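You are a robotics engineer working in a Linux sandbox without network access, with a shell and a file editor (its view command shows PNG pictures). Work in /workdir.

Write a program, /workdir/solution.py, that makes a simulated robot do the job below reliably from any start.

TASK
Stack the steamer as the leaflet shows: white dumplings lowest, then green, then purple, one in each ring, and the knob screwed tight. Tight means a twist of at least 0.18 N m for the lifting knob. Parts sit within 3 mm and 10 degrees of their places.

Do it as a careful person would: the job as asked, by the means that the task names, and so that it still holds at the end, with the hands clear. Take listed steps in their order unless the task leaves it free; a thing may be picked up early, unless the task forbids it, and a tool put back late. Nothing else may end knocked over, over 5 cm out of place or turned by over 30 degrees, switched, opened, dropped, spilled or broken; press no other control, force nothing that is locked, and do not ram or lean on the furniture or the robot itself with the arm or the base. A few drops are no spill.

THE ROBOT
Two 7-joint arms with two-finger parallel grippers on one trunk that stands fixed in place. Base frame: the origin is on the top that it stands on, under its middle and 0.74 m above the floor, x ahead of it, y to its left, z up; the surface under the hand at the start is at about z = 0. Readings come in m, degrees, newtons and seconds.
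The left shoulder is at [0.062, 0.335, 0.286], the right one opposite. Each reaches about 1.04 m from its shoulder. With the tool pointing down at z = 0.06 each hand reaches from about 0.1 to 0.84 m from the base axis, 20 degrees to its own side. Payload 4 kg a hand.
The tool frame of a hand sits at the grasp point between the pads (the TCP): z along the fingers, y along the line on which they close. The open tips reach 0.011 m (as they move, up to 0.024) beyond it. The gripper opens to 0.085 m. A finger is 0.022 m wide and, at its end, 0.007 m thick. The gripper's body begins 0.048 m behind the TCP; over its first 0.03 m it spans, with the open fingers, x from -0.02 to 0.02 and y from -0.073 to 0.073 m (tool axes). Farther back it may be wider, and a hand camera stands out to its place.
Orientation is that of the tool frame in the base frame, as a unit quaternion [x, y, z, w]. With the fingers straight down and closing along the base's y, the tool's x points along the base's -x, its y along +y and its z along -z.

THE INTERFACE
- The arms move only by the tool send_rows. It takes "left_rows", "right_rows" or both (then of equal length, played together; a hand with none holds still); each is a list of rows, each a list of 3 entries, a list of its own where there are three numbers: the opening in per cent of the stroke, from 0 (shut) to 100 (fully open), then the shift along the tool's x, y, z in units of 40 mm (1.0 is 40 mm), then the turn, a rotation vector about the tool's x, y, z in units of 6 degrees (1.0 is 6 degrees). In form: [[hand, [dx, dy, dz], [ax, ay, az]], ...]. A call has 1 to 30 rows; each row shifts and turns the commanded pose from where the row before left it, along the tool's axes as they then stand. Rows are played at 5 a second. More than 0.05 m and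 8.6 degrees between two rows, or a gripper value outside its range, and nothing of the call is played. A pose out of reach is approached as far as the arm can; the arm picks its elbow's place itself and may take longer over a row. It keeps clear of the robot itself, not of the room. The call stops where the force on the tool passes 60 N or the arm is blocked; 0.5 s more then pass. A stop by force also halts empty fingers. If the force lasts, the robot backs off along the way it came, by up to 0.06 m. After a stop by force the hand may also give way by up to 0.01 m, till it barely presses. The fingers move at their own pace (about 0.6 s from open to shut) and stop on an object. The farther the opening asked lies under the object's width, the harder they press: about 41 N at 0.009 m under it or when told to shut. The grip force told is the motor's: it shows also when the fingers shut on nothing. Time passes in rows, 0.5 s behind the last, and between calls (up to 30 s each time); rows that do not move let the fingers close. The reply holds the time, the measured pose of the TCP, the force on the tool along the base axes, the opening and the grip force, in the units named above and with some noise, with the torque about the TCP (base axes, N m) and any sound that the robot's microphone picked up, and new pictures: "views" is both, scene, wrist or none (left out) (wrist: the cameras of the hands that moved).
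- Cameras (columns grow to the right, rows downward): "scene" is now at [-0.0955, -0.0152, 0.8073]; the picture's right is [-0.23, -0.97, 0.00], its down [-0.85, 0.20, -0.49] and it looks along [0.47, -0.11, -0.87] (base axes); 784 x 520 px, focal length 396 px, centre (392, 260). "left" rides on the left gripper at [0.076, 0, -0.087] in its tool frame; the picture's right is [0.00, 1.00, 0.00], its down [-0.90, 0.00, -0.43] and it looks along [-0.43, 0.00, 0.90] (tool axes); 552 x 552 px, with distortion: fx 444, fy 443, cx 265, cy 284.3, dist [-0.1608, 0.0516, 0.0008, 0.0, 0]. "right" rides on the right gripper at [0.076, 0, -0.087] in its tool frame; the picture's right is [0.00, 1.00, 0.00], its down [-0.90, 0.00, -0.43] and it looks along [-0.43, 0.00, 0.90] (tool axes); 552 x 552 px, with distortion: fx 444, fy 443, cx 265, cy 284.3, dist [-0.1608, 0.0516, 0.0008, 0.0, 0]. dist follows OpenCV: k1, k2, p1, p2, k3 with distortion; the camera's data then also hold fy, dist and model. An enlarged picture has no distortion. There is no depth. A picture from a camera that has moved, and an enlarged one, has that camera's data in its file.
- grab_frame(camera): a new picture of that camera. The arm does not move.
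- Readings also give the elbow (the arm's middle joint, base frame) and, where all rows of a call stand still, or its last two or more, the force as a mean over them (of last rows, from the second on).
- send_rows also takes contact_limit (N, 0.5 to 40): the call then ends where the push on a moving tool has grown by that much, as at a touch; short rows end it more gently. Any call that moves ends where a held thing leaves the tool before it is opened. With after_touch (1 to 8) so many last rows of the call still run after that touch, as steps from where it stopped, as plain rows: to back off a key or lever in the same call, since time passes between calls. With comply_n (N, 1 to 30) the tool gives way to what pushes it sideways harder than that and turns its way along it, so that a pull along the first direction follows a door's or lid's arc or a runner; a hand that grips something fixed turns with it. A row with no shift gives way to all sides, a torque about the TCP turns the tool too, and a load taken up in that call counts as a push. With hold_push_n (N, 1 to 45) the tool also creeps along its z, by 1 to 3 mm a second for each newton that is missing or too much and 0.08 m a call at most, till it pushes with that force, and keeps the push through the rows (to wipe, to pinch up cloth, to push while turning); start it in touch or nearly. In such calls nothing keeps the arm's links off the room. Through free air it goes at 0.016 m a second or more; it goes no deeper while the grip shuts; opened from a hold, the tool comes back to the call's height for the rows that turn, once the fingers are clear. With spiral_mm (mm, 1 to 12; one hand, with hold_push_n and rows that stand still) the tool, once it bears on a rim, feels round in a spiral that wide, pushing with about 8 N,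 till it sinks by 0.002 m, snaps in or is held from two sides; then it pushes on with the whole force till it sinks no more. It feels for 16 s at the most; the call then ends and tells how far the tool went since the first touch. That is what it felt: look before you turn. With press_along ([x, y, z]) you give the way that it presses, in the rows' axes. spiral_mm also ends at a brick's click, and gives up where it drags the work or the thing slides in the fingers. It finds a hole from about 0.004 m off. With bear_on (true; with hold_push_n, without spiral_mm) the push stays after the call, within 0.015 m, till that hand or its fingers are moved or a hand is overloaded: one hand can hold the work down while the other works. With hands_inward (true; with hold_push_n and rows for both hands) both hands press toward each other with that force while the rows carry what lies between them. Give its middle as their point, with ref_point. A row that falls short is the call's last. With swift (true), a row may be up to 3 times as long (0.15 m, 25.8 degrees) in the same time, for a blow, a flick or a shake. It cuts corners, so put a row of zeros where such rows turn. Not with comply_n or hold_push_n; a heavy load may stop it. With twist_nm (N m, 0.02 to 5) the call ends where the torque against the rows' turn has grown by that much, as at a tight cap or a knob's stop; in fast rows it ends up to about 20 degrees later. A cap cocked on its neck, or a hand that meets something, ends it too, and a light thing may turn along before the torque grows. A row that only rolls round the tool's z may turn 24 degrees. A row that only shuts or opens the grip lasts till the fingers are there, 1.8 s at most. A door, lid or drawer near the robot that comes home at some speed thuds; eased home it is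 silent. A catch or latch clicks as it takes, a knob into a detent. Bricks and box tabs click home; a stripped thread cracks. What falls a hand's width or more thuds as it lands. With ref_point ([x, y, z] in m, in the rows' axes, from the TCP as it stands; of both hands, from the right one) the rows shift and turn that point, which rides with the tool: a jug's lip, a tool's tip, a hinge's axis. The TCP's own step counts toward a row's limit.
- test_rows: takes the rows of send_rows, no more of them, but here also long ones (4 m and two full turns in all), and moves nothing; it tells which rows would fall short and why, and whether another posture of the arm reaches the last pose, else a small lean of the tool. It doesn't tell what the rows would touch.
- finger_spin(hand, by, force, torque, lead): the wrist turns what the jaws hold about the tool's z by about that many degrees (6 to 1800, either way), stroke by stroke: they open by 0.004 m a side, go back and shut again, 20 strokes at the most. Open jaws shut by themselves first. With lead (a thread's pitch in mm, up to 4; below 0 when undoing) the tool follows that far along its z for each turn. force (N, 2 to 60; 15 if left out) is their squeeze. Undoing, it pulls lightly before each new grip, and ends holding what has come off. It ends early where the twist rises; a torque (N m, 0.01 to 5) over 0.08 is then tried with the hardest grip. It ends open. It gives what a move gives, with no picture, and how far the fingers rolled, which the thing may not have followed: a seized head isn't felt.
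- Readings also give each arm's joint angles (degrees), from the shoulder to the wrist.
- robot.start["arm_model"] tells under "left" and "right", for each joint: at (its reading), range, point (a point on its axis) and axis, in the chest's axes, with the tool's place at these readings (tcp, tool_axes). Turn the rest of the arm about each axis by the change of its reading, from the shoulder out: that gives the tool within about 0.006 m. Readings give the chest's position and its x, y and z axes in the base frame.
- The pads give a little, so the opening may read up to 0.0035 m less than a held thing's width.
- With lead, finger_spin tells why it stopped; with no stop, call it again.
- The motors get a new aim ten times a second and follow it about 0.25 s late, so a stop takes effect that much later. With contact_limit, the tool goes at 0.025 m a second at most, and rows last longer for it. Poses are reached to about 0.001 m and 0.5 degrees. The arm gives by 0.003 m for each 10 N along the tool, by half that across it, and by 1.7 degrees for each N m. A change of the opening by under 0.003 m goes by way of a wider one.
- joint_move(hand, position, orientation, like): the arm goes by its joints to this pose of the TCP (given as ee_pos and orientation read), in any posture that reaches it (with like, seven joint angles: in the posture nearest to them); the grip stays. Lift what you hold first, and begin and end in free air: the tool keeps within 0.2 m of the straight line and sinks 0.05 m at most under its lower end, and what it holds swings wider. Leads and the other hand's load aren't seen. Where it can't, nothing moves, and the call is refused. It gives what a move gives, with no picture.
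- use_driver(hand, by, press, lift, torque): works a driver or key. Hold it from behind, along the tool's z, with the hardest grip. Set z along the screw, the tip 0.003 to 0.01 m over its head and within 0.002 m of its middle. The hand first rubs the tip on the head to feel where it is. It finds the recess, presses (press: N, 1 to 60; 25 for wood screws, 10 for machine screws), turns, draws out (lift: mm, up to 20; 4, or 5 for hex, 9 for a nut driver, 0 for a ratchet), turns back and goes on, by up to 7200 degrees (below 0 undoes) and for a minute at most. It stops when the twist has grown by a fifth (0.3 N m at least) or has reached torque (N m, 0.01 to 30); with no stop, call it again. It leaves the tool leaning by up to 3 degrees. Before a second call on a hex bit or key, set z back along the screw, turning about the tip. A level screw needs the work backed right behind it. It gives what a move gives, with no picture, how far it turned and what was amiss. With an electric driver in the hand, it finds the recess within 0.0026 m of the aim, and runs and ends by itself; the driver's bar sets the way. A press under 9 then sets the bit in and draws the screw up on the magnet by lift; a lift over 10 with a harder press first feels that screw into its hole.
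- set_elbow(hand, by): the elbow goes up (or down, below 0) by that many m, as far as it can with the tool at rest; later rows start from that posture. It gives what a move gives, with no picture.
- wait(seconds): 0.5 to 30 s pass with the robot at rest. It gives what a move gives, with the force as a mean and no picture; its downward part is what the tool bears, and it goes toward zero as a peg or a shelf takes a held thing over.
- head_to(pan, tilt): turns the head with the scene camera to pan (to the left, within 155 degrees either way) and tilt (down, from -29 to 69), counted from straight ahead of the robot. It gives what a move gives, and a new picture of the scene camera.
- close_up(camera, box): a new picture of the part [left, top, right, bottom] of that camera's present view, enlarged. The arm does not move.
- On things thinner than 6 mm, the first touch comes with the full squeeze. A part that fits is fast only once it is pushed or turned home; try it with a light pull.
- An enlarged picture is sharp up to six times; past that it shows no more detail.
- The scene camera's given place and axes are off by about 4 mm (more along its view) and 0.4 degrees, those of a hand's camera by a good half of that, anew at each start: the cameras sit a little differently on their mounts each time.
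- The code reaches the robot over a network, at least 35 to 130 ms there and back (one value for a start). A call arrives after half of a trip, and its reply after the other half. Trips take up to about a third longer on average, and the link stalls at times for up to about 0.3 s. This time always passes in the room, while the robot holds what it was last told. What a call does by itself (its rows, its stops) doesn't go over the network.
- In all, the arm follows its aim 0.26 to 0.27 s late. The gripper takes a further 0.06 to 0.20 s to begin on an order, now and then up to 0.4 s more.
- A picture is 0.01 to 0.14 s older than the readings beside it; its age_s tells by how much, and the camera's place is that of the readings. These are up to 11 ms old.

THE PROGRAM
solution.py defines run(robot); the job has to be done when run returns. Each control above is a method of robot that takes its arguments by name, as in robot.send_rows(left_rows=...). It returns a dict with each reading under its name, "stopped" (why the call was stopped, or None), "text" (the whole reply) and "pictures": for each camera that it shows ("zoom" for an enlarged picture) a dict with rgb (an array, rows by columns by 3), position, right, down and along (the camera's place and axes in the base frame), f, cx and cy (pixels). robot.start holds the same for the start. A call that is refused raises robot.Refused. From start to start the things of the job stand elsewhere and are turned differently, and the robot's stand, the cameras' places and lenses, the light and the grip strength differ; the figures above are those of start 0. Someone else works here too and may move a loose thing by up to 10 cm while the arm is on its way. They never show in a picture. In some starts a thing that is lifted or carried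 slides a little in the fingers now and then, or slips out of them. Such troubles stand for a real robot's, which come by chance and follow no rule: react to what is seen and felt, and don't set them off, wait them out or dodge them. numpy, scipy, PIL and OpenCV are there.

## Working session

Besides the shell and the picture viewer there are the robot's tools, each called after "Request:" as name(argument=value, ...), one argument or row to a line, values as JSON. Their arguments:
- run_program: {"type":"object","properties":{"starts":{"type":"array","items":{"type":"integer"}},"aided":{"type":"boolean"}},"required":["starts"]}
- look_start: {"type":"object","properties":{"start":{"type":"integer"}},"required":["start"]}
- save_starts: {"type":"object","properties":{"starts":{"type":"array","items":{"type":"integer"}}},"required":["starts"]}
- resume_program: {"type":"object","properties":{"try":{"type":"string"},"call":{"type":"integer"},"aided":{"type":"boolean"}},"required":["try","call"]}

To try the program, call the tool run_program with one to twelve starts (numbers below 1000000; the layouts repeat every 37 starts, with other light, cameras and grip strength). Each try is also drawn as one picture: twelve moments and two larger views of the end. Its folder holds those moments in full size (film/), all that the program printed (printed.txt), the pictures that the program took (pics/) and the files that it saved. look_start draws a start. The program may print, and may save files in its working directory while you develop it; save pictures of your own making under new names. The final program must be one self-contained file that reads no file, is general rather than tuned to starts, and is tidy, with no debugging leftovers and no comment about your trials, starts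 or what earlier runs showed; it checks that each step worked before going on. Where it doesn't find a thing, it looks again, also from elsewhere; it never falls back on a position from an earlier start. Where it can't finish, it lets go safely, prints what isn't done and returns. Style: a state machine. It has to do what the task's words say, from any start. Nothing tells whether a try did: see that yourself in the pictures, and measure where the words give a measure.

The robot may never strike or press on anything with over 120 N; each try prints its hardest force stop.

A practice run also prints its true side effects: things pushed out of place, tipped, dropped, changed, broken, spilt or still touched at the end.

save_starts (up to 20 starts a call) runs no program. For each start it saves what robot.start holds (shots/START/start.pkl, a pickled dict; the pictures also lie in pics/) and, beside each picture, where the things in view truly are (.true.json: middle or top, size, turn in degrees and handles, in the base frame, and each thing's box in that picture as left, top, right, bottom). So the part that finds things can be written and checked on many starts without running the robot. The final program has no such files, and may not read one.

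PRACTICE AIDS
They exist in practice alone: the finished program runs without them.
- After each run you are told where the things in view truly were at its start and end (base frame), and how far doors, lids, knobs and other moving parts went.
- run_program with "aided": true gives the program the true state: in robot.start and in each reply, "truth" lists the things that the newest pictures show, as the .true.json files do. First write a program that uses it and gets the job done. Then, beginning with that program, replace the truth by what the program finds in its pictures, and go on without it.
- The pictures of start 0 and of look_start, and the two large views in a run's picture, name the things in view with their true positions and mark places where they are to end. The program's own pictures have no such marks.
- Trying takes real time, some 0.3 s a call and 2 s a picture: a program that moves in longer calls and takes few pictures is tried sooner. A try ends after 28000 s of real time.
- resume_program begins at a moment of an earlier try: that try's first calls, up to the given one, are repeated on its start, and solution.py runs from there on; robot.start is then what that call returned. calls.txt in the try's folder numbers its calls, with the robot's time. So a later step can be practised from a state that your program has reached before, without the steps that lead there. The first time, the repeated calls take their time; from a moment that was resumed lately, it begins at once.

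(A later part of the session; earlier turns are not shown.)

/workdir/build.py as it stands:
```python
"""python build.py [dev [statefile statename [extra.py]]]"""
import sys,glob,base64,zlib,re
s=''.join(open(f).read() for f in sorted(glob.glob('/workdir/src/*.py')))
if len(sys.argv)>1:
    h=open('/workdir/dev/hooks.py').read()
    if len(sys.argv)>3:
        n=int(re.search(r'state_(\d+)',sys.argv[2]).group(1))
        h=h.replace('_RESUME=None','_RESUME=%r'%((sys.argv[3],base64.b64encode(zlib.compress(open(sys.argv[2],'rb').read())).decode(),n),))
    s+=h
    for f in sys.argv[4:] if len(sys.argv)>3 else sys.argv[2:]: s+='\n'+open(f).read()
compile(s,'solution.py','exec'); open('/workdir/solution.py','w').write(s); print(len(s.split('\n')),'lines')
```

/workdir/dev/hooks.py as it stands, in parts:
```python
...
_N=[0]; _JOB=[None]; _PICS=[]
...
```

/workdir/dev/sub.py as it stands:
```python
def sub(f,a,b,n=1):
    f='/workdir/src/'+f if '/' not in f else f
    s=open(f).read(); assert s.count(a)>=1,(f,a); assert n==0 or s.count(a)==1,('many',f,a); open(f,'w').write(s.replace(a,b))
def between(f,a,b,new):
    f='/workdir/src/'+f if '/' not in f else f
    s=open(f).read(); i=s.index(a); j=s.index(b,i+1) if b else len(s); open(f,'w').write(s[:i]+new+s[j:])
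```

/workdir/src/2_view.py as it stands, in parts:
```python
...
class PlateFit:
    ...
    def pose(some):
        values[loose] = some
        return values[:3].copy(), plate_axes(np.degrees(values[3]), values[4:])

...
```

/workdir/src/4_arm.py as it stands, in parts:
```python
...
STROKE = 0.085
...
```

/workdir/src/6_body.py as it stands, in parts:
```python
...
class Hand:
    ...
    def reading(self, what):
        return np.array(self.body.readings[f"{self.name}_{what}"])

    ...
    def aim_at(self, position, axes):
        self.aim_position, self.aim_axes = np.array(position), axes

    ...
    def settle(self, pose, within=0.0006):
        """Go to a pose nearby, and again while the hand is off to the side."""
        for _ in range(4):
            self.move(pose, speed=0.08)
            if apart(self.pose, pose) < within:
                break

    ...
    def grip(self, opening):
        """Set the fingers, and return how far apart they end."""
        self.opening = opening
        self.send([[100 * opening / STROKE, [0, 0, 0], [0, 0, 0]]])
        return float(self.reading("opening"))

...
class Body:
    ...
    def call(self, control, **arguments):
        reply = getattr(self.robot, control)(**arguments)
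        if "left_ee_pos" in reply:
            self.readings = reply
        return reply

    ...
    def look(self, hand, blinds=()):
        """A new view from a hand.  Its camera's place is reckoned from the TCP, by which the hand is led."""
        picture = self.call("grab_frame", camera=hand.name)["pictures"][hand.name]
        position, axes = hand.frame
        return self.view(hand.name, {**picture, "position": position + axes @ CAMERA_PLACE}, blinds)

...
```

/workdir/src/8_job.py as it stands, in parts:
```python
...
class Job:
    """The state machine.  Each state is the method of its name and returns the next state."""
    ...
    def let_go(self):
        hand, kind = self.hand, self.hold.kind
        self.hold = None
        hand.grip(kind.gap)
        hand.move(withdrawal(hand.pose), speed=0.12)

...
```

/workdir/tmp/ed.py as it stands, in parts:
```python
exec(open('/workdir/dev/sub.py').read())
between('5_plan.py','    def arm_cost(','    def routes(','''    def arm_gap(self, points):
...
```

Request:
resume_program(
  try="014_start12",
  call=416,
  aided=true,
)

```text
start 12: the program ran to its end; ended at 899 s after 61 calls; force stops 0; side effects: none; picture: runs/016_start12/film.png
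truly, at the start (base frame, m): steamer stand middle [0.344, -0.016, 0.093], turned -85.0 degrees; steaming plate middle [0.466, 0.362, 0.013], turned -70.0 degrees; white dumpling middle [0.178, -0.147, 0.015], turned -92.0 degrees; white dumpling middle [0.411, -0.145, 0.019], turned -120.0 degrees; white dumpling middle [0.522, -0.445, 0.015], turned -126.0 degrees; white dumpling middle [0.612, -0.299, 0.015], turned 94.0 degrees; spacer sleeve middle [0.479, 0.018, 0.016], turned -175.0 degrees; steaming plate middle [0.466, 0.196, 0.013], turned -35.0 degrees; green dumpling middle [0.175, 0.011, 0.015], turned 162.0 degrees; green dumpling middle [0.522, -0.076, 0.015], turned 38.0 degrees; green dumpling middle [0.218, -0.4, 0.015], turned 139.0 degrees; green dumpling middle [0.534, -0.016, 0.015], turned -92.0 degrees; spacer sleeve middle [0.143, -0.055, 0.016], turned -155.0 degrees; steaming plate middle [0.3, 0.362, 0.013], turned -90.0 degrees; purple dumpling middle [0.486, -0.303, 0.019], turned 21.0 degrees; purple dumpling middle [0.326, -0.144, 0.019], turned 29.0 degrees
truly, at the end (base frame, m): steamer stand middle [0.344, -0.016, 0.093], turned -86.0 degrees; steaming plate middle [0.344, -0.016, 0.132], turned 3.0 degrees; white dumpling middle [0.301, -0.019, 0.046], turned -101.0 degrees; steaming plate middle [0.344, -0.016, 0.037], turned -86.0 degrees; green dumpling middle [0.3, -0.018, 0.094], turned -39.0 degrees; steaming plate middle [0.344, -0.016, 0.084], turned -86.0 degrees; purple dumpling middle [0.342, 0.03, 0.142], turned 89.0 degrees; purple dumpling middle [0.347, -0.06, 0.142], turned 2.0 degrees; purple dumpling middle [0.298, -0.018, 0.142], turned -103.0 degrees; purple dumpling middle [0.388, -0.014, 0.142],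 turned -44.0 degrees; spacer sleeve middle [0.344, -0.016, 0.156], turned 58.0 degrees; lifting knob middle [0.344, -0.016, 0.184], turned -41.0 degrees; black dumpling tray middle [0.378, -0.242, 0.007], turned -90.0 degrees; steamer leaflet middle [0.679, -0.012, 0.133], turned -91.0 degrees; blue steamer tray middle [0.383, 0.279, 0.007], turned -90.0 degrees
5
    roll 4 j7 -96.7 [  0.3436  -0.0156   0.1994 -55.0261  -0.1016] F [1.1, 0.4, 1.7] M [-0.01, 0.01, 0.23] 0.0338 None [[140.0, -340.0]] 888.5
    roll 4 j7 -100.4 [  0.3437  -0.0156   0.1994 -59.0776  -0.1562] F [1.6, -0.1, 0.7] M [-0.04, 0.05, 0.3] 0.0329 None [[130.0, -350.0]] 889.5
    roll 4 j7 -103.9 [  0.3437  -0.0156   0.1994 -63.0274  -0.0976] F [1.0, -0.3, -0.9] M [0.0, -0.02, 0.38] 0.0329 None [[130.0, -350.0]] 890.5
{'right_ft_force': [0.4, 1.0, 0.4], 'right_mean force': [0.26, -0.09, 0.52], 'right_moment': [-0.25, 0.12, 0.17], 'right_finger_force': 28.2}
{'right_ft_force': [1.8, 1.3, -0.4], 'right_mean force': [0.34, -0.08, 0.76], 'right_moment': [-0.04, 0.01, 0.04], 'right_finger_force': 28.0}
{'right_ft_force': [-1.6, -1.0, 1.6], 'right_mean force': [0.0, -0.05, 0.79], 'right_moment': [0.17, -0.11, 0.09], 'right_finger_force': 28.3}
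    knob 473 [ 0.3438 -0.0158  0.1718] fit 0.79 view 1.00 tcp [  0.3437  -0.0156   0.1994 -63.5003  -0.0975]
                                                                                                                                                                                                                                                                                                                                                                                                                                                                                                                                                                                                                                                                                                                                                                                                                                                                                                                                                                                                                                                                                                                                                                                                                                                                                                                                                                                                                                                                                                                                                            
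END stacked 18 clock 899.4
```

```bash
cd /workdir && cut -c1-330 runs/016_start12/printed.txt | head -70
```

```text
[ 616.1] #416 choose 
    pick right knob [0.237  0.1922 0.004 ] grip [0. 0.] cost 2.3   cpu 0.3
[ 616.1] #416 approach 
    sight 419 True [0.2352 0.1903 0.004 ] d [-1.8782 -1.8989] ('lifting ', [0.236, 0.19, 0.016], -45.0, 0)
[ 622.4] #419 grasp 
    sight 421 True [0.2354 0.1901 0.004 ] d [ 0.2125 -0.1985] ('lifting ', [0.236, 0.19, 0.016], -45.0, 0)
   c 423 send_rows right [0.2358, 0.19, 0.0332] F [0.5, -0.1, 0.7] M [0.01, 0.0, -0.02] op 0.0518 0.1  {} 
[ 628.7] #424 carry 
hold [-0.0001  0.      0.0292] -0.22918304165708572
    knob 430 [ 0.3442 -0.0152  0.1984] fit 0.83 view 0.63 tcp [ 0.3439 -0.0151  0.2276 44.7731 -0.2991]
   c 431 send_rows right [0.3438, -0.0155, 0.2142] F [-0.2, 0.1, -0.7] M [0.01, 0.03, -0.01] op 0.0357 34.8 stopped in row 4 (right hand): TOUCH {} 
    felt 6.0 off [-0.1229 -0.2059]
    knob 432 [ 0.3443 -0.0157  0.185 ] fit 0.83 view 0.63 tcp [ 0.3438 -0.0155  0.2142 44.7727 -0.3614]
   c 433 send_rows right [0.3432, -0.0163, 0.2069] F [1.2, -1.6, 8.4] M [-0.02, 0.02, 0.03] op 0.0357 34.9  {'the right tool went since the first touch': [-0.0004, -0.0003, 0.0]} 
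    roll 0 j7 -40.9 [ 0.3432 -0.0163  0.2069 44.922   0.1243] F [1.2, -1.6, 8.4] M [-0.02, 0.02, 0.03] 0.0357 None [[170.0, -240.0]] 655.1
6, 8.4]
right_mean force: [0.5, 0.3, 4.29]
right_moment: [-0.02, 0.02, 0.03]
right_opening: 0.0357
right_finger_force: 34.9
right_joint angles: [5.4, 39.9, -70.8, 98.1, 39.9, 71.6, -40.9]
right_elbow: [0.3242, -0.3161, 0.6127]
right joints allow a turn about the tool's z of: [170.0, -240.0]
the right tool went since the first touch: [-0.0004, -0.0003, 0.0]
chest position: [-0.0001, 0.0001, 0.2857]
chest axes: [[1.0, 0.0, 0.0001], [0.0, 1.0, 0.0], [-0.0001, 0.0, 1.0]]
head pan, tilt: [22.0, 62.0]
    knob 435 [ 0.344  -0.0157  0.1786] fit 0.83 view 1.00 tcp [ 0.3432 -0.0162  0.2069 45.0282  0.0181]
    knob 436 [ 0.3441 -0.0154  0.179 ] fit 0.81 view 1.00 tcp [ 0.3432 -0.0162  0.2069 45.0282  0.0181]
   c 441 finger_spin right [0.3436, -0.017, 0.2026] F [0.2, 0.2, -0.7] M [0.01, 0.02, 0.01] op 0.0528 0.0  {'fingers rolled': 870.0, 'strokes': 6} 
    knob 442 [ 0.3437 -0.0153  0.1749] fit 0.82 view 1.00 tcp [   0.3436   -0.017     0.2026 -105.2059   -0.2733]
   c 447 finger_spin right [0.3444, -0.0165, 0.2003] F [0.1, -0.1, -0.3] M [-0.02, 0.0, 0.01] op 0.0541 0.0  {'fingers rolled': 790.0, 'strokes': 5} 
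    knob 448 [ 0.3438 -0.0159  0.1737] fit 0.81 view 1.00 tcp [   0.3444   -0.0165    0.2003 -174.727    -0.0369]
   c 450 finger_spin right [0.3444, -0.0169, 0.1987] F [0.9, 0.2, 0.9] M [-0.02, -0.04, 0.01] op 0.0534 0.0 the twist at the wrist rose to the torque asked for {'fingers rolled': 484.0, 'strokes': 7} 
    knob 451 [ 0.3437 -0.0159  0.1723] fit 0.83 view 1.00 tcp [  0.3444  -0.0169   0.1987 -79.7037   0.6606]
    roll -60 j7 -64.7 [  0.3436  -0.0159   0.1994 -19.452    0.0387] F [-0.1, 0.9, 0.0] M [-0.03, 0.01, 0.02] 0.0485 None [[170.0, -310.0]] 877.7
grip 0.0357 [-0.02 -0.02  0.01]
    roll 4 j7 -68.3 [  0.3437  -0.0159   0.1994 -23.5407  -0.1542] F [-0.9, 0.3, 3.7] M [-0.02, 0.05, 0.09] 0.0357 None [[170.0, -310.0]] 880.5
    roll 4 j7 -71.9 [  0.3435  -0.0159   0.1993 -27.5443  -0.1113] F [1.2, 1.8, 1.4] M [-0.09, -0.01, 0.13] 0.0351 None [[160.0, -320.0]] 881.5
    roll 4 j7 -75.4 [  0.3435  -0.0158   0.1993 -31.3241  -0.0485] F [0.0, 1.1, -0.8] M [-0.05, 0.06, 0.13] 0.0351 None [[160.0, -320.0]] 882.5
    roll 4 j7 -79.0 [  0.3435  -0.0158   0.1994 -35.3845  -0.0743] F [1.1, 0.3, -0.5] M [0.03, 0.04, 0.12] 0.0348 None [[160.0, -320.0]] 883.5
    roll 4 j7 -82.8 [  0.3435  -0.0157   0.1994 -39.6235  -0.069 ] F [-2.0, -1.5, 1.4] M [0.05, -0.02, -0.09] 0.034 None [[150.0, -330.0]] 884.5
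    roll 4 j7 -86.2 [  0.3436  -0.0157   0.1994 -43.4325  -0.1065] F [0.8, -0.7, -0.8] M [-0.03, 0.02, 0.2] 0.0338 None [[150.0, -330.0]] 885.5
    roll 4 j7 -89.6 [  0.3436  -0.0157   0.1994 -47.1799  -0.1051] F [-0.6, -0.8, 2.6] M [0.02, -0.01, 0.15] 0.0338 None [[140.0, -340.0]] 886.5
    roll 4 j7 -93.3 [  0.3436  -0.0157   0.1994 -51.3357  -0.1033] F [-0.3, -0.5, 2.2] M [0.02, 0.03, 0.14] 0.0338 None [[140.0, -340.0]] 887.5
    roll 4 j7 -96.7 [  0.3436  -0.0156   0.1994 -55.0261  -0.1016] F [1.1, 0.4, 1.7] M [-0.01, 0.01, 0.23] 0.0338 None [[140.0, -340.0]] 888.5
    roll 4 j7 -100.4 [  0.3437  -0.0156   0.1994 -59.0776  -0.1562] F [1.6, -0.1, 0.7] M [-0.04, 0.05, 0.3] 0.0329 None [[130.0, -350.0]] 889.5
    roll 4 j7 -103.9 [  0.3437  -0.0156   0.1994 -63.0274  -0.0976] F [1.0, -0.3, -0.9] M [0.0, -0.02, 0.38] 0.0329 None [[130.0, -350.0]] 890.5
{'right_ft_force': [0.4, 1.0, 0.4], 'right_mean force': [0.26, -0.09, 0.52], 'right_moment': [-0.25, 0.12, 0.17], 'right_finger_force': 28.2}
{'right_ft_force': [1.8, 1.3, -0.4], 'right_mean force': [0.34, -0.08, 0.76], 'right_moment': [-0.04, 0.01, 0.04], 'right_finger_force': 28.0}
{'right_ft_force': [-1.6, -1.0, 1.6], 'right_mean force': [0.0, -0.05, 0.79], 'right_moment': [0.17, -0.11, 0.09], 'right_finger_force': 28.3}
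    knob 473 [ 0.3438 -0.0158  0.1718] fit 0.79 view 1.00 tcp [  0.3437  -0.0156   0.1994 -63.5003  -0.0975]
                                                                                                                                                                                                                                                                                                                                          
END stacked 18 clock 899.4 
```

```bash
cd /workdir && tail -32 runs/016_start12/calls.txt | head -12; ls runs/016_start12/*.pkl; cat > dev/k2.py <<'E'
def _screw(j):
    hand,hold,stand=j.hand,j.hold,j.bench.stand; h=hand.name; _N[0]=451
    hand.aim_at(*hand.frame)
    def yaws():
        j.body.look(hand); return [(t['name'][:9],t['yaw'],t['centre'][2]) for t in j.body.truth if 'knob' in t['name'] or 'stand' in t['name'] or t['centre'][2] in(0.132,0.156)]
    def roll(op,total,step,**o):
        n=max(int(np.ceil(abs(total)/step)),1); r=j.body.robot.send_rows(**{h+'_rows':[[100*op/STROKE,[0,0,0],[0,0,total/n/6]]]*n},**o); j.body.readings=r
        print('    roll',total,o,'az %.1f'%hand.pose[3],'F',r[h+'_ft_force'],'M',r[h+'_moment'],r[h+'_opening'],(r['stopped'] or '')[:60],[l for l in r['text'].split('\n') if 'sound' in l or 'heard' in l],yaws())
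        return r
    hand.settle(np.array([*stand.at[:2],0.172+0.0245,hand.pose[3],0]),within=0.0004)
    roll(0.048,-100,24)
    hand.aim_at(*hand.frame); print('grip',hand.grip(0.0),hand.reading('moment'),yaws())
    for tw in (0.1,0.15,0.2,0.25,0.25,0.3,0.3,0.4,0.4,0.5,0.6,0.8,1.0):
        r=roll(0,24,2,twist_nm=tw)
        hand.aim_at(*hand.frame); hand.grip(0.046); hand.grip(0.0); print('       regrip',hand.reading('opening'),hand.reading('moment'),yaws()[-1:])
    hand.aim_at(*hand.frame); hand.grip(0.05)
    j.let_go()
    return None
Job.screw_on=_screw
E
python build.py dev runs/016_start12/state_04$(ls runs/016_start12/state_*.pkl | tail -1 | grep -o '[0-9][0-9]\.pkl') screw_on dev/k2.py
```

```text
446 732.8 s send_rows
447 802.8 s finger_spin
448 802.8 s grab_frame
449 804.2 s send_rows
450 872.5 s finger_spin
451 872.6 s grab_frame
452 874.0 s send_rows
453 874.8 s send_rows
454 875.6 s send_rows
455 876.4 s send_rows
456 877.7 s send_rows
457 879.5 s send_rows
runs/016_start12/pics.pkl
runs/016_start12/state_0416.pkl
runs/016_start12/state_0424.pkl
2251 lines
```

Request:
resume_program(
  try="016_start12",
  call=451,
  aided=true,
)

```text
start 12: the program ran to its end; ended at 950 s after 76 calls; force stops 0; side effects: none; picture: runs/017_start12/film.png
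truly, at the start (base frame, m): steamer stand middle [0.344, -0.016, 0.093], turned -85.0 degrees; steaming plate middle [0.466, 0.362, 0.013], turned -70.0 degrees; white dumpling middle [0.178, -0.147, 0.015], turned -92.0 degrees; white dumpling middle [0.411, -0.145, 0.019], turned -120.0 degrees; white dumpling middle [0.522, -0.445, 0.015], turned -126.0 degrees; white dumpling middle [0.612, -0.299, 0.015], turned 94.0 degrees; spacer sleeve middle [0.479, 0.018, 0.016], turned -175.0 degrees; steaming plate middle [0.466, 0.196, 0.013], turned -35.0 degrees; green dumpling middle [0.175, 0.011, 0.015], turned 162.0 degrees; green dumpling middle [0.522, -0.076, 0.015], turned 38.0 degrees; green dumpling middle [0.218, -0.4, 0.015], turned 139.0 degrees; green dumpling middle [0.534, -0.016, 0.015], turned -92.0 degrees; spacer sleeve middle [0.143, -0.055, 0.016], turned -155.0 degrees; steaming plate middle [0.3, 0.362, 0.013], turned -90.0 degrees; purple dumpling middle [0.486, -0.303, 0.019], turned 21.0 degrees; purple dumpling middle [0.326, -0.144, 0.019], turned 29.0 degrees
truly, at the end (base frame, m): steamer stand middle [0.344, -0.017, 0.093], turned -117.0 degrees; steaming plate middle [0.344, -0.017, 0.132], turned -28.0 degrees; white dumpling middle [0.305, 0.002, 0.046], turned -132.0 degrees; steaming plate middle [0.344, -0.017, 0.036], turned -117.0 degrees; green dumpling middle [0.305, 0.003, 0.094], turned -70.0 degrees; steaming plate middle [0.345, -0.017, 0.084], turned -118.0 degrees; purple dumpling middle [0.366, 0.023, 0.142], turned 58.0 degrees; purple dumpling middle [0.324, -0.057, 0.142], turned -29.0 degrees; purple dumpling middle [0.304, 0.005, 0.142], turned -134.0 degrees; purple dumpling middle [0.383, -0.038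, 0.142], turned -75.0 degrees; spacer sleeve middle [0.344, -0.017, 0.156], turned 27.0 degrees; lifting knob middle [0.344, -0.017, 0.184], turned -93.0 degrees; black dumpling tray middle [0.378, -0.242, 0.007], turned -90.0 degrees; steamer leaflet middle [0.679, -0.012, 0.133], turned -91.0 degrees; blue steamer tray middle [0.383, 0.279, 0.007], turned -90.0 degrees
4)]
       regrip 0.0329 [ 0.11 -0.19  0.16] [('lifting k', -40.0, 0.184)]
    roll 24 {'twist_nm': 0.6} az -27.1 F [-1.1, 0.5, -0.1] M [0.06, -0.05, -0.41] 0.0329 stopped in row 7 (right hand): the torque grew by the amount [] [('steamer s', -87.0, 0.093), ('steaming ', 2.0, 0.132), ('spacer sl', 57.0, 0.156), ('lifting k', -49.0, 0.184)]
       regrip 0.033 [-0.36 -0.13  0.06] [('lifting k', -49.0, 0.184)]
    roll 24 {'twist_nm': 0.8} az -50.1 F [0.7, -2.5, -1.5] M [-0.05, -0.26, 0.13] 0.0335  [] [('steamer s', -100.0, 0.093), ('steaming ', -11.0, 0.132), ('spacer sl', 44.0, 0.156), ('lifting k', -71.0, 0.184)]
       regrip 0.0336 [-0.04  0.07  0.15] [('lifting k', -71.0, 0.184)]
    roll 24 {'twist_nm': 1.0} az -73.3 F [-1.6, -0.6, 1.1] M [-0.12, -0.55, 0.36] 0.0336  [] [('steamer s', -117.0, 0.093), ('steaming ', -28.0, 0.132), ('spacer sl', 27.0, 0.156), ('lifting k', -93.0, 0.184)]
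       regrip 0.0335 [0.06 0.04 0.2 ] [('lifting k', -93.0, 0.184)]
                                                                                                                                                                                                                                                                                                                                                                                                                                                                                                                                                                                                                                                                                                                                                                                                                                                                                                                                                                                                                                                                                                                                                                                                                                                                                                                                                                                                                                                                                                                                                            
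END stacked 18 clock 950.4
```

```bash
cd /workdir && cut -c1-330 runs/017_start12/printed.txt | head -70
```

```text
    roll -100 {} az 36.4 F [-0.4, 0.8, -0.6] M [0.01, 0.02, 0.0] 0.0485  [] [('steamer s', -86.0, 0.093), ('steaming ', 4.0, 0.132), ('spacer sl', 59.0, 0.156), ('lifting k', 7.0, 0.184)]
grip 0.0345 [ 0.1   0.08 -0.02] [('steamer s', -86.0, 0.093), ('steaming ', 4.0, 0.132), ('spacer sl', 59.0, 0.156), ('lifting k', 7.0, 0.184)]
    roll 24 {'twist_nm': 0.1} az 30.1 F [0.7, -0.6, -0.1] M [-0.06, -0.02, -0.09] 0.0337 stopped in row 5 (right hand): the torque grew by the amount [] [('steamer s', -86.0, 0.093), ('steaming ', 4.0, 0.132), ('spacer sl', 59.0, 0.156), ('lifting k', 5.0, 0.184)]
       regrip 0.0337 [-0.02  0.   -0.03] [('lifting k', 5.0, 0.184)]
    roll 24 {'twist_nm': 0.15} az 19.6 F [-0.1, -0.3, 0.8] M [-0.12, -0.09, -0.04] 0.0337 stopped in row 6 (right hand): the torque grew by the amount [] [('steamer s', -86.0, 0.093), ('steaming ', 4.0, 0.132), ('spacer sl', 59.0, 0.156), ('lifting k', -5.0, 0.184)]
       regrip 0.0336 [-0.05  0.    0.  ] [('lifting k', -5.0, 0.184)]
    roll 24 {'twist_nm': 0.2} az 11.6 F [-0.2, 0.2, 0.8] M [-0.02, -0.08, -0.06] 0.0336 stopped in row 5 (right hand): the torque grew by the amount [] [('steamer s', -86.0, 0.093), ('steaming ', 4.0, 0.132), ('spacer sl', 59.0, 0.156), ('lifting k', -12.0, 0.184)]
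       regrip 0.0338 [-0.04 -0.03  0.02] [('lifting k', -12.0, 0.184)]
    roll 24 {'twist_nm': 0.25} az 4.6 F [0.9, -1.1, 0.5] M [0.36, 0.19, -0.23] 0.0331 stopped in row 5 (right hand): the torque grew by the amount [] [('steamer s', -86.0, 0.093), ('steaming ', 4.0, 0.132), ('spacer sl', 59.0, 0.156), ('lifting k', -19.0, 0.184)]
       regrip 0.0332 [-0.01 -0.08 -0.06] [('lifting k', -19.0, 0.184)]
    roll 24 {'twist_nm': 0.25} az -1.9 F [-1.5, 0.1, 1.5] M [-0.31, -0.2, 0.06] 0.0332 stopped in row 5 (right hand): the torque grew by the amount [] [('steamer s', -86.0, 0.093), ('steaming ', 4.0, 0.132), ('spacer sl', 59.0, 0.156), ('lifting k', -25.0, 0.184)]
       regrip 0.033 [-0.45 -0.11  0.03] [('lifting k', -25.0, 0.184)]
    roll 24 {'twist_nm': 0.3} az -3.0 F [1.3, -1.0, 0.1] M [0.33, 0.08, -0.32] 0.033 stopped in row 3 (right hand): the torque grew by the amount [] [('steamer s', -86.0, 0.093), ('steaming ', 4.0, 0.132), ('spacer sl', 59.0, 0.156), ('lifting k', -26.0, 0.184)]
       regrip 0.0332 [ 0.22  0.12 -0.15] [('lifting k', -26.0, 0.184)]
    roll 24 {'twist_nm': 0.3} az -14.0 F [-0.9, -1.7, 3.2] M [0.02, 0.11, -0.37] 0.0332 stopped in row 7 (right hand): the torque grew by the amount [] [('steamer s', -86.0, 0.093), ('steaming ', 3.0, 0.132), ('spacer sl', 58.0, 0.156), ('lifting k', -36.0, 0.184)]
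       regrip 0.033 [-0.01 -0.03  0.  ] [('lifting k', -36.0, 0.184)]
    roll 24 {'twist_nm': 0.4} az -15.9 F [0.7, 2.1, 0.1] M [-0.2, 0.08, -0.36] 0.033 stopped in row 3 (right hand): the torque grew by the amount [] [('steamer s', -86.0, 0.093), ('steaming ', 3.0, 0.132), ('spacer sl', 58.0, 0.156), ('lifting k', -38.0, 0.184)]
       regrip 0.0332 [-0.04 -0.03  0.01] [('lifting k', -38.0, 0.184)]
    roll 24 {'twist_nm': 0.4} az -16.3 F [0.7, 1.1, 0.7] M [-0.27, 0.15, -0.33] 0.0332 stopped in row 3 (right hand): the torque grew by the amount [] [('steamer s', -86.0, 0.093), ('steaming ', 3.0, 0.132), ('spacer sl', 58.0, 0.156), ('lifting k', -39.0, 0.184)]
       regrip 0.0332 [-0.11  0.    0.  ] [('lifting k', -39.0, 0.184)]
    roll 24 {'twist_nm': 0.5} az -17.9 F [-0.9, 0.0, 3.2] M [0.24, 0.02, -0.38] 0.0332 stopped in row 3 (right hand): the torque grew by the amount [] [('steamer s', -86.0, 0.093), ('steaming ', 3.0, 0.132), ('spacer sl', 58.0, 0.156), ('lifting k', -41.0, 0.184)]
       regrip 0.0329 [ 0.11 -0.19  0.16] [('lifting k', -40.0, 0.184)]
    roll 24 {'twist_nm': 0.6} az -27.1 F [-1.1, 0.5, -0.1] M [0.06, -0.05, -0.41] 0.0329 stopped in row 7 (right hand): the torque grew by the amount [] [('steamer s', -87.0, 0.093), ('steaming ', 2.0, 0.132), ('spacer sl', 57.0, 0.156), ('lifting k', -49.0, 0.184)]
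       regrip 0.033 [-0.36 -0.13  0.06] [('lifting k', -49.0, 0.184)]
    roll 24 {'twist_nm': 0.8} az -50.1 F [0.7, -2.5, -1.5] M [-0.05, -0.26, 0.13] 0.0335  [] [('steamer s', -100.0, 0.093), ('steaming ', -11.0, 0.132), ('spacer sl', 44.0, 0.156), ('lifting k', -71.0, 0.184)]
       regrip 0.0336 [-0.04  0.07  0.15] [('lifting k', -71.0, 0.184)]
    roll 24 {'twist_nm': 1.0} az -73.3 F [-1.6, -0.6, 1.1] M [-0.12, -0.55, 0.36] 0.0336  [] [('steamer s', -117.0, 0.093), ('steaming ', -28.0, 0.132), ('spacer sl', 27.0, 0.156), ('lifting k', -93.0, 0.184)]
       regrip 0.0335 [0.06 0.04 0.2 ] [('lifting k', -93.0, 0.184)]
                                                                                                                                                                                                                                                                                                                                          
END stacked 18 clock 950.4 
```

```bash
cd /workdir && cat > dev/k2.py <<'E'
def _screw(j):
    hand,hold,stand=j.hand,j.hold,j.bench.stand; h=hand.name; _N[0]=451
    hand.aim_at(*hand.frame)
    def yaws():
        j.body.look(hand); return [t['yaw'] for t in j.body.truth if 'knob' in t['name'] or 'stand' in t['name']]
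    def roll(op,total,step,**o):
        n=max(int(np.ceil(abs(total)/step)),1); r=j.body.robot.send_rows(**{h+'_rows':[[100*op/STROKE,[0,0,0],[0,0,total/n/6]]]*n},**o); j.body.readings=r
        print('    roll',total,o,'az %.1f'%hand.pose[3],'F',r[h+'_ft_force'],'M',r[h+'_moment'],r[h+'_opening'],r[h+'_finger_force'],(r['stopped'] or '')[:60],[l for l in r['text'].split('\n') if 'sound' in l or 'heard' in l],yaws() if op<0.04 and o.get('y',1) else '')
        return r
    hand.settle(np.array([*stand.at[:2],0.172+0.0265,hand.pose[3],0]),within=0.0004)
    roll(0.048,-100,24)
    for op in (0.031,):
        hand.aim_at(*hand.frame); print('grip',hand.grip(op),hand.reading('moment'),yaws())
        for i in range(20): roll(op,4,4)
    for i in range(4): print(j.body.call('wait',seconds=0.5)[h+'_moment'])
    hand.aim_at(*hand.frame); hand.grip(0.05)
    j.let_go()
    return None
Job.screw_on=_screw
E
python build.py dev runs/016_start12/state_0424.pkl screw_on dev/k2.py
```

```text
2251 lines
```

Request:
resume_program(
  try="016_start12",
  call=451,
  aided=true,
)

```text
start 12: the program ran to its end; ended at 902 s after 51 calls; force stops 0; side effects: none; picture: runs/018_start12/film.png
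truly, at the start (base frame, m): steamer stand middle [0.344, -0.016, 0.093], turned -85.0 degrees; steaming plate middle [0.466, 0.362, 0.013], turned -70.0 degrees; white dumpling middle [0.178, -0.147, 0.015], turned -92.0 degrees; white dumpling middle [0.411, -0.145, 0.019], turned -120.0 degrees; white dumpling middle [0.522, -0.445, 0.015], turned -126.0 degrees; white dumpling middle [0.612, -0.299, 0.015], turned 94.0 degrees; spacer sleeve middle [0.479, 0.018, 0.016], turned -175.0 degrees; steaming plate middle [0.466, 0.196, 0.013], turned -35.0 degrees; green dumpling middle [0.175, 0.011, 0.015], turned 162.0 degrees; green dumpling middle [0.522, -0.076, 0.015], turned 38.0 degrees; green dumpling middle [0.218, -0.4, 0.015], turned 139.0 degrees; green dumpling middle [0.534, -0.016, 0.015], turned -92.0 degrees; spacer sleeve middle [0.143, -0.055, 0.016], turned -155.0 degrees; steaming plate middle [0.3, 0.362, 0.013], turned -90.0 degrees; purple dumpling middle [0.486, -0.303, 0.019], turned 21.0 degrees; purple dumpling middle [0.326, -0.144, 0.019], turned 29.0 degrees
truly, at the end (base frame, m): steamer stand middle [0.345, -0.016, 0.093], turned -131.0 degrees; steaming plate middle [0.346, -0.016, 0.132], turned -41.0 degrees; white dumpling middle [0.313, 0.012, 0.046], turned -146.0 degrees; steaming plate middle [0.346, -0.016, 0.037], turned -131.0 degrees; green dumpling middle [0.316, -0.05, 0.094], turned 40.0 degrees; green dumpling middle [0.312, 0.013, 0.094], turned -84.0 degrees; steaming plate middle [0.346, -0.016, 0.084], turned -131.0 degrees; purple dumpling middle [0.377, 0.018, 0.142], turned 45.0 degrees; purple dumpling middle [0.317, -0.05, 0.142], turned -43.0 degrees; purple dumpling middle [0.312, 0.014, 0.142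], turned -147.0 degrees; purple dumpling middle [0.379, -0.045, 0.142], turned -88.0 degrees; spacer sleeve middle [0.346, -0.016, 0.156], turned 14.0 degrees; lifting knob middle [0.345, -0.016, 0.184], turned -65.0 degrees; black dumpling tray middle [0.378, -0.242, 0.007], turned -90.0 degrees; steamer leaflet middle [0.679, -0.012, 0.133], turned -91.0 degrees; blue steamer tray middle [0.383, 0.279, 0.007], turned -90.0 degrees
.6  [] [-100.0, -30.0]
    roll 4 {} az -11.7 F [-0.1, -2.2, -2.8] M [0.05, -0.02, 0.11] 0.0333 9.8  [] [-102.0, -34.0]
    roll 4 {} az -15.5 F [-0.8, 0.6, -3.3] M [-0.05, 0.09, 0.07] 0.0333 9.5  [] [-105.0, -37.0]
    roll 4 {} az -19.8 F [1.6, -0.8, -3.2] M [-0.01, -0.03, 0.14] 0.0333 9.2  [] [-108.0, -41.0]
    roll 4 {} az -23.7 F [-1.1, -2.6, -0.4] M [-0.07, 0.02, 0.01] 0.0333 9.5  [] [-112.0, -45.0]
    roll 4 {} az -27.5 F [-1.5, 1.9, -0.6] M [0.09, -0.01, 0.0] 0.0333 9.6  [] [-115.0, -49.0]
    roll 4 {} az -31.8 F [1.9, 0.5, -3.4] M [0.04, -0.06, 0.05] 0.0333 9.3  [] [-120.0, -53.0]
    roll 4 {} az -35.7 F [0.2, -2.3, -2.9] M [0.02, -0.07, 0.02] 0.0337 9.5  [] [-123.0, -57.0]
    roll 4 {} az -39.5 F [-1.3, 0.2, -3.0] M [0.03, -0.03, 0.08] 0.0337 9.2  [] [-126.0, -61.0]
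    roll 4 {} az -44.0 F [2.8, -0.9, -3.1] M [-0.08, -0.03, 0.05] 0.0337 9.7  [] [-131.0, -65.0]
[-0.09, -0.02, -0.01]
[0.01, -0.05, -0.01]
[0.01, -0.07, 0.0]
[-0.02, -0.1, 0.05]
                                                                                                                                                                                                                                                                                                                                                                                                                                                                                                                                                                                                                                                                                                                                                                                                                                                                                                                                                                                                                                                                                                                                                                                                                                                                                                                                                                                                                                                                                                                                                            
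END stacked 18 clock 901.5
```

```bash
cd /workdir && cut -c1-200 runs/018_start12/printed.txt | head -28
```

```text
    roll -100 {} az 36.6 F [0.5, 0.5, -0.3] M [0.01, -0.04, -0.01] 0.0483 0.0  [] 
grip 0.034 [ 0.01 -0.02 -0.03] [-86.0, 8.0]
    roll 4 {} az 32.0 F [1.1, 1.8, 1.1] M [0.03, -0.01, -0.03] 0.0338 10.4  [] [-86.0, 8.0]
    roll 4 {} az 28.1 F [2.2, 0.1, 0.9] M [0.03, 0.03, 0.01] 0.0333 9.2  [] [-86.0, 5.0]
    roll 4 {} az 24.2 F [0.4, 0.4, 0.1] M [-0.01, -0.04, 0.03] 0.0333 9.9  [] [-86.0, 1.0]
    roll 4 {} az 20.3 F [1.2, 1.9, -2.1] M [0.01, 0.01, 0.02] 0.0333 9.3  [] [-86.0, -3.0]
    roll 4 {} az 16.4 F [1.0, 0.5, -2.7] M [-0.01, -0.04, 0.08] 0.0333 8.9  [] [-86.0, -6.0]
    roll 4 {} az 12.2 F [-2.8, -1.1, -3.4] M [0.02, 0.13, 0.1] 0.0333 9.4  [] [-87.0, -10.0]
    roll 4 {} az 8.1 F [1.0, 2.0, -4.6] M [-0.01, 0.0, 0.08] 0.0333 9.2  [] [-89.0, -14.0]
    roll 4 {} az 4.4 F [1.6, -2.0, -2.5] M [-0.02, -0.04, 0.11] 0.0333 9.2  [] [-91.0, -18.0]
    roll 4 {} az 0.1 F [-0.7, 2.4, -2.6] M [0.06, 0.04, 0.04] 0.0333 9.6  [] [-94.0, -22.0]
    roll 4 {} az -4.0 F [2.1, 1.9, -1.9] M [-0.1, -0.07, 0.02] 0.0333 8.9  [] [-98.0, -26.0]
    roll 4 {} az -7.6 F [2.1, -2.0, -0.2] M [0.0, -0.03, 0.07] 0.0333 9.6  [] [-100.0, -30.0]
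    roll 4 {} az -11.7 F [-0.1, -2.2, -2.8] M [0.05, -0.02, 0.11] 0.0333 9.8  [] [-102.0, -34.0]
    roll 4 {} az -15.5 F [-0.8, 0.6, -3.3] M [-0.05, 0.09, 0.07] 0.0333 9.5  [] [-105.0, -37.0]
    roll 4 {} az -19.8 F [1.6, -0.8, -3.2] M [-0.01, -0.03, 0.14] 0.0333 9.2  [] [-108.0, -41.0]
    roll 4 {} az -23.7 F [-1.1, -2.6, -0.4] M [-0.07, 0.02, 0.01] 0.0333 9.5  [] [-112.0, -45.0]
    roll 4 {} az -27.5 F [-1.5, 1.9, -0.6] M [0.09, -0.01, 0.0] 0.0333 9.6  [] [-115.0, -49.0]
    roll 4 {} az -31.8 F [1.9, 0.5, -3.4] M [0.04, -0.06, 0.05] 0.0333 9.3  [] [-120.0, -53.0]
    roll 4 {} az -35.7 F [0.2, -2.3, -2.9] M [0.02, -0.07, 0.02] 0.0337 9.5  [] [-123.0, -57.0]
    roll 4 {} az -39.5 F [-1.3, 0.2, -3.0] M [0.03, -0.03, 0.08] 0.0337 9.2  [] [-126.0, -61.0]
    roll 4 {} az -44.0 F [2.8, -0.9, -3.1] M [-0.08, -0.03, 0.05] 0.0337 9.7  [] [-131.0, -65.0]
[-0.09, -0.02, -0.01]
[0.01, -0.05, -0.01]
[0.01, -0.07, 0.0]
[-0.02, -0.1, 0.05]
                                                                                                                                                                                                        
END stacked 18 clock 901.5 
```

```bash
cd /workdir && python - <<'E'
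exec(open('dev/sub.py').read())
sub('dev/k2.py','''    for op in (0.031,):''','''    for op in (0.0,):''')
sub('dev/k2.py','''        for i in range(20): roll(op,4,4)''','''        for i in range(18): roll(op,5,2.5,hold_push_n=22,bear_on=True)''')
sub('dev/k2.py',"""'az %.1f'%hand.pose[3]""","""'az %.1f z %.4f'%(hand.pose[3],hand.pose[2])""")
E
python build.py dev runs/016_start12/state_0424.pkl screw_on dev/k2.py
```

```text
2251 lines
```

Request:
resume_program(
  try="016_start12",
  call=451,
  aided=true,
)

```text
start 12: the program ran to its end; ended at 901 s after 47 calls; force stops 0; side effects: none; picture: runs/019_start12/film.png
truly, at the start (base frame, m): steamer stand middle [0.344, -0.016, 0.093], turned -85.0 degrees; steaming plate middle [0.466, 0.362, 0.013], turned -70.0 degrees; white dumpling middle [0.178, -0.147, 0.015], turned -92.0 degrees; white dumpling middle [0.411, -0.145, 0.019], turned -120.0 degrees; white dumpling middle [0.522, -0.445, 0.015], turned -126.0 degrees; white dumpling middle [0.612, -0.299, 0.015], turned 94.0 degrees; spacer sleeve middle [0.479, 0.018, 0.016], turned -175.0 degrees; steaming plate middle [0.466, 0.196, 0.013], turned -35.0 degrees; green dumpling middle [0.175, 0.011, 0.015], turned 162.0 degrees; green dumpling middle [0.522, -0.076, 0.015], turned 38.0 degrees; green dumpling middle [0.218, -0.4, 0.015], turned 139.0 degrees; green dumpling middle [0.534, -0.016, 0.015], turned -92.0 degrees; spacer sleeve middle [0.143, -0.055, 0.016], turned -155.0 degrees; steaming plate middle [0.3, 0.362, 0.013], turned -90.0 degrees; purple dumpling middle [0.486, -0.303, 0.019], turned 21.0 degrees; purple dumpling middle [0.326, -0.144, 0.019], turned 29.0 degrees
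truly, at the end (base frame, m): steamer stand middle [0.344, -0.016, 0.093], turned -86.0 degrees; steaming plate middle [0.344, -0.016, 0.132], turned 3.0 degrees; white dumpling middle [0.3, -0.019, 0.046], turned -101.0 degrees; steaming plate middle [0.344, -0.016, 0.036], turned -86.0 degrees; green dumpling middle [0.299, -0.018, 0.094], turned -39.0 degrees; steaming plate middle [0.344, -0.016, 0.084], turned -86.0 degrees; purple dumpling middle [0.342, 0.03, 0.142], turned 89.0 degrees; purple dumpling middle [0.347, -0.059, 0.142], turned 2.0 degrees; purple dumpling middle [0.298, -0.018, 0.142], turned -103.0 degrees; purple dumpling middle [0.388, -0.013, 0.142], turned -44.0 degrees; spacer sleeve middle [0.344, -0.015, 0.156], turned 58.0 degrees; lifting knob middle [0.344, -0.016, 0.184], turned -54.0 degrees; black dumpling tray middle [0.378, -0.242, 0.007], turned -90.0 degrees; steamer leaflet middle [0.679, -0.012, 0.133], turned -91.0 degrees; blue steamer tray middle [0.383, 0.279, 0.007], turned -90.0 degrees
 [-0.13, 0.02, 0.58] 0.0334 34.6  [] [-86.0, -44.0]
    roll 5 {'hold_push_n': 22, 'bear_on': True} az -27.8 z 0.1962 F [-2.3, -6.9, 22.4] M [-0.2, 0.22, 0.66] 0.0334 35.0  [] [-86.0, -48.0]
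    roll 5 {'hold_push_n': 22, 'bear_on': True} az -32.5 z 0.1960 F [-4.1, -6.6, 21.4] M [-0.16, 0.14, 0.81] 0.0334 35.2  [] [-86.0, -53.0]
    roll 5 {'hold_push_n': 22, 'bear_on': True} az -37.8 z 0.1935 F [-2.6, -5.1, 16.7] M [-0.13, 0.06, 0.53] 0.0342 34.4  [] [-86.0, -53.0]
    roll 5 {'hold_push_n': 22, 'bear_on': True} az -43.1 z 0.1907 F [-2.4, -5.4, 15.6] M [-0.1, 0.04, 0.47] 0.0355 35.4  [] [-86.0, -53.0]
    roll 5 {'hold_push_n': 22, 'bear_on': True} az -48.6 z 0.1874 F [-3.0, -5.9, 16.4] M [-0.08, 0.06, 0.32] 0.0353 34.9  [] [-86.0, -54.0]
    roll 5 {'hold_push_n': 22, 'bear_on': True} az -53.4 z 0.1849 F [-3.4, -5.6, 17.0] M [-0.02, 0.02, 0.24] 0.0353 34.8  [] [-86.0, -54.0]
[-0.06, 0.09, 0.02]
[-0.05, 0.06, -0.01]
[-0.04, 0.09, 0.03]
[-0.02, 0.05, 0.02]
                                                                                                                                                                                                                                                                                                                                                                                                                                                                                                                                                                                                                                                                                                                                                                                                                                                                                                                                                                                                                                                                                                                                                                                                                                                                                                                                                                                                                                                                                                                                                            
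END stacked 18 clock 901.0
```

```bash
cd /workdir && cut -c1-200 runs/019_start12/printed.txt | head -25 | sed "s/{'hold_push_n': 22, 'bear_on': True}//"
```

```text
    roll -100 {} az 36.2 z 0.1982 F [0.4, 0.4, -0.3] M [0.02, -0.05, -0.01] 0.0483 0.0  [] 
grip 0.0344 [-0.01 -0.02 -0.01] [-86.0, 7.0]
    roll 5  az 31.5 z 0.1975 F [-2.9, -3.6, 18.3] M [-0.03, -0.03, 0.05] 0.0333 35.4  [] [-86.0, 8.0]
    roll 5  az 26.5 z 0.1974 F [-2.8, -4.4, 21.0] M [-0.07, -0.02, 0.09] 0.0334 34.8  [] [-86.0, 3.0]
    roll 5  az 21.4 z 0.1974 F [-1.6, -4.5, 21.0] M [-0.11, -0.02, 0.13] 0.0334 35.1  [] [-86.0, -2.0]
    roll 5  az 16.2 z 0.1974 F [-1.9, -4.5, 21.7] M [-0.08, 0.0, 0.11] 0.0334 35.0  [] [-86.0, -7.0]
    roll 5  az 11.1 z 0.1973 F [-1.7, -5.3, 21.2] M [-0.07, 0.02, 0.17] 0.0334 34.9  [] [-86.0, -12.0]
    roll 5  az 6.4 z 0.1972 F [-2.3, -4.9, 22.2] M [-0.12, -0.06, 0.21] 0.0334 35.2  [] [-86.0, -16.0]
    roll 5  az 1.6 z 0.1971 F [-1.7, -6.9, 21.2] M [-0.04, 0.02, 0.23] 0.0334 35.2  [] [-86.0, -21.0]
    roll 5  az -3.2 z 0.1970 F [-2.5, -6.0, 21.9] M [-0.09, 0.1, 0.2] 0.0334 35.0  [] [-86.0, -26.0]
    roll 5  az -8.3 z 0.1968 F [-2.2, -5.6, 19.8] M [-0.24, 0.19, 0.44] 0.0334 35.1  [] [-86.0, -30.0]
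    roll 5  az -13.3 z 0.1966 F [-1.8, -6.5, 21.3] M [-0.2, 0.12, 0.4] 0.0334 34.9  [] [-86.0, -35.0]
    roll 5  az -17.8 z 0.1965 F [-0.9, -6.1, 19.3] M [-0.17, 0.17, 0.52] 0.0334 35.0  [] [-86.0, -39.0]
    roll 5  az -22.8 z 0.1962 F [-4.0, -7.5, 22.6] M [-0.13, 0.02, 0.58] 0.0334 34.6  [] [-86.0, -44.0]
    roll 5  az -27.8 z 0.1962 F [-2.3, -6.9, 22.4] M [-0.2, 0.22, 0.66] 0.0334 35.0  [] [-86.0, -48.0]
    roll 5  az -32.5 z 0.1960 F [-4.1, -6.6, 21.4] M [-0.16, 0.14, 0.81] 0.0334 35.2  [] [-86.0, -53.0]
    roll 5  az -37.8 z 0.1935 F [-2.6, -5.1, 16.7] M [-0.13, 0.06, 0.53] 0.0342 34.4  [] [-86.0, -53.0]
    roll 5  az -43.1 z 0.1907 F [-2.4, -5.4, 15.6] M [-0.1, 0.04, 0.47] 0.0355 35.4  [] [-86.0, -53.0]
    roll 5  az -48.6 z 0.1874 F [-3.0, -5.9, 16.4] M [-0.08, 0.06, 0.32] 0.0353 34.9  [] [-86.0, -54.0]
    roll 5  az -53.4 z 0.1849 F [-3.4, -5.6, 17.0] M [-0.02, 0.02, 0.24] 0.0353 34.8  [] [-86.0, -54.0]
[-0.06, 0.09, 0.02]
[-0.05, 0.06, -0.01]
[-0.04, 0.09, 0.03]
[-0.02, 0.05, 0.02]
                                                                                                                                                                                                        
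```

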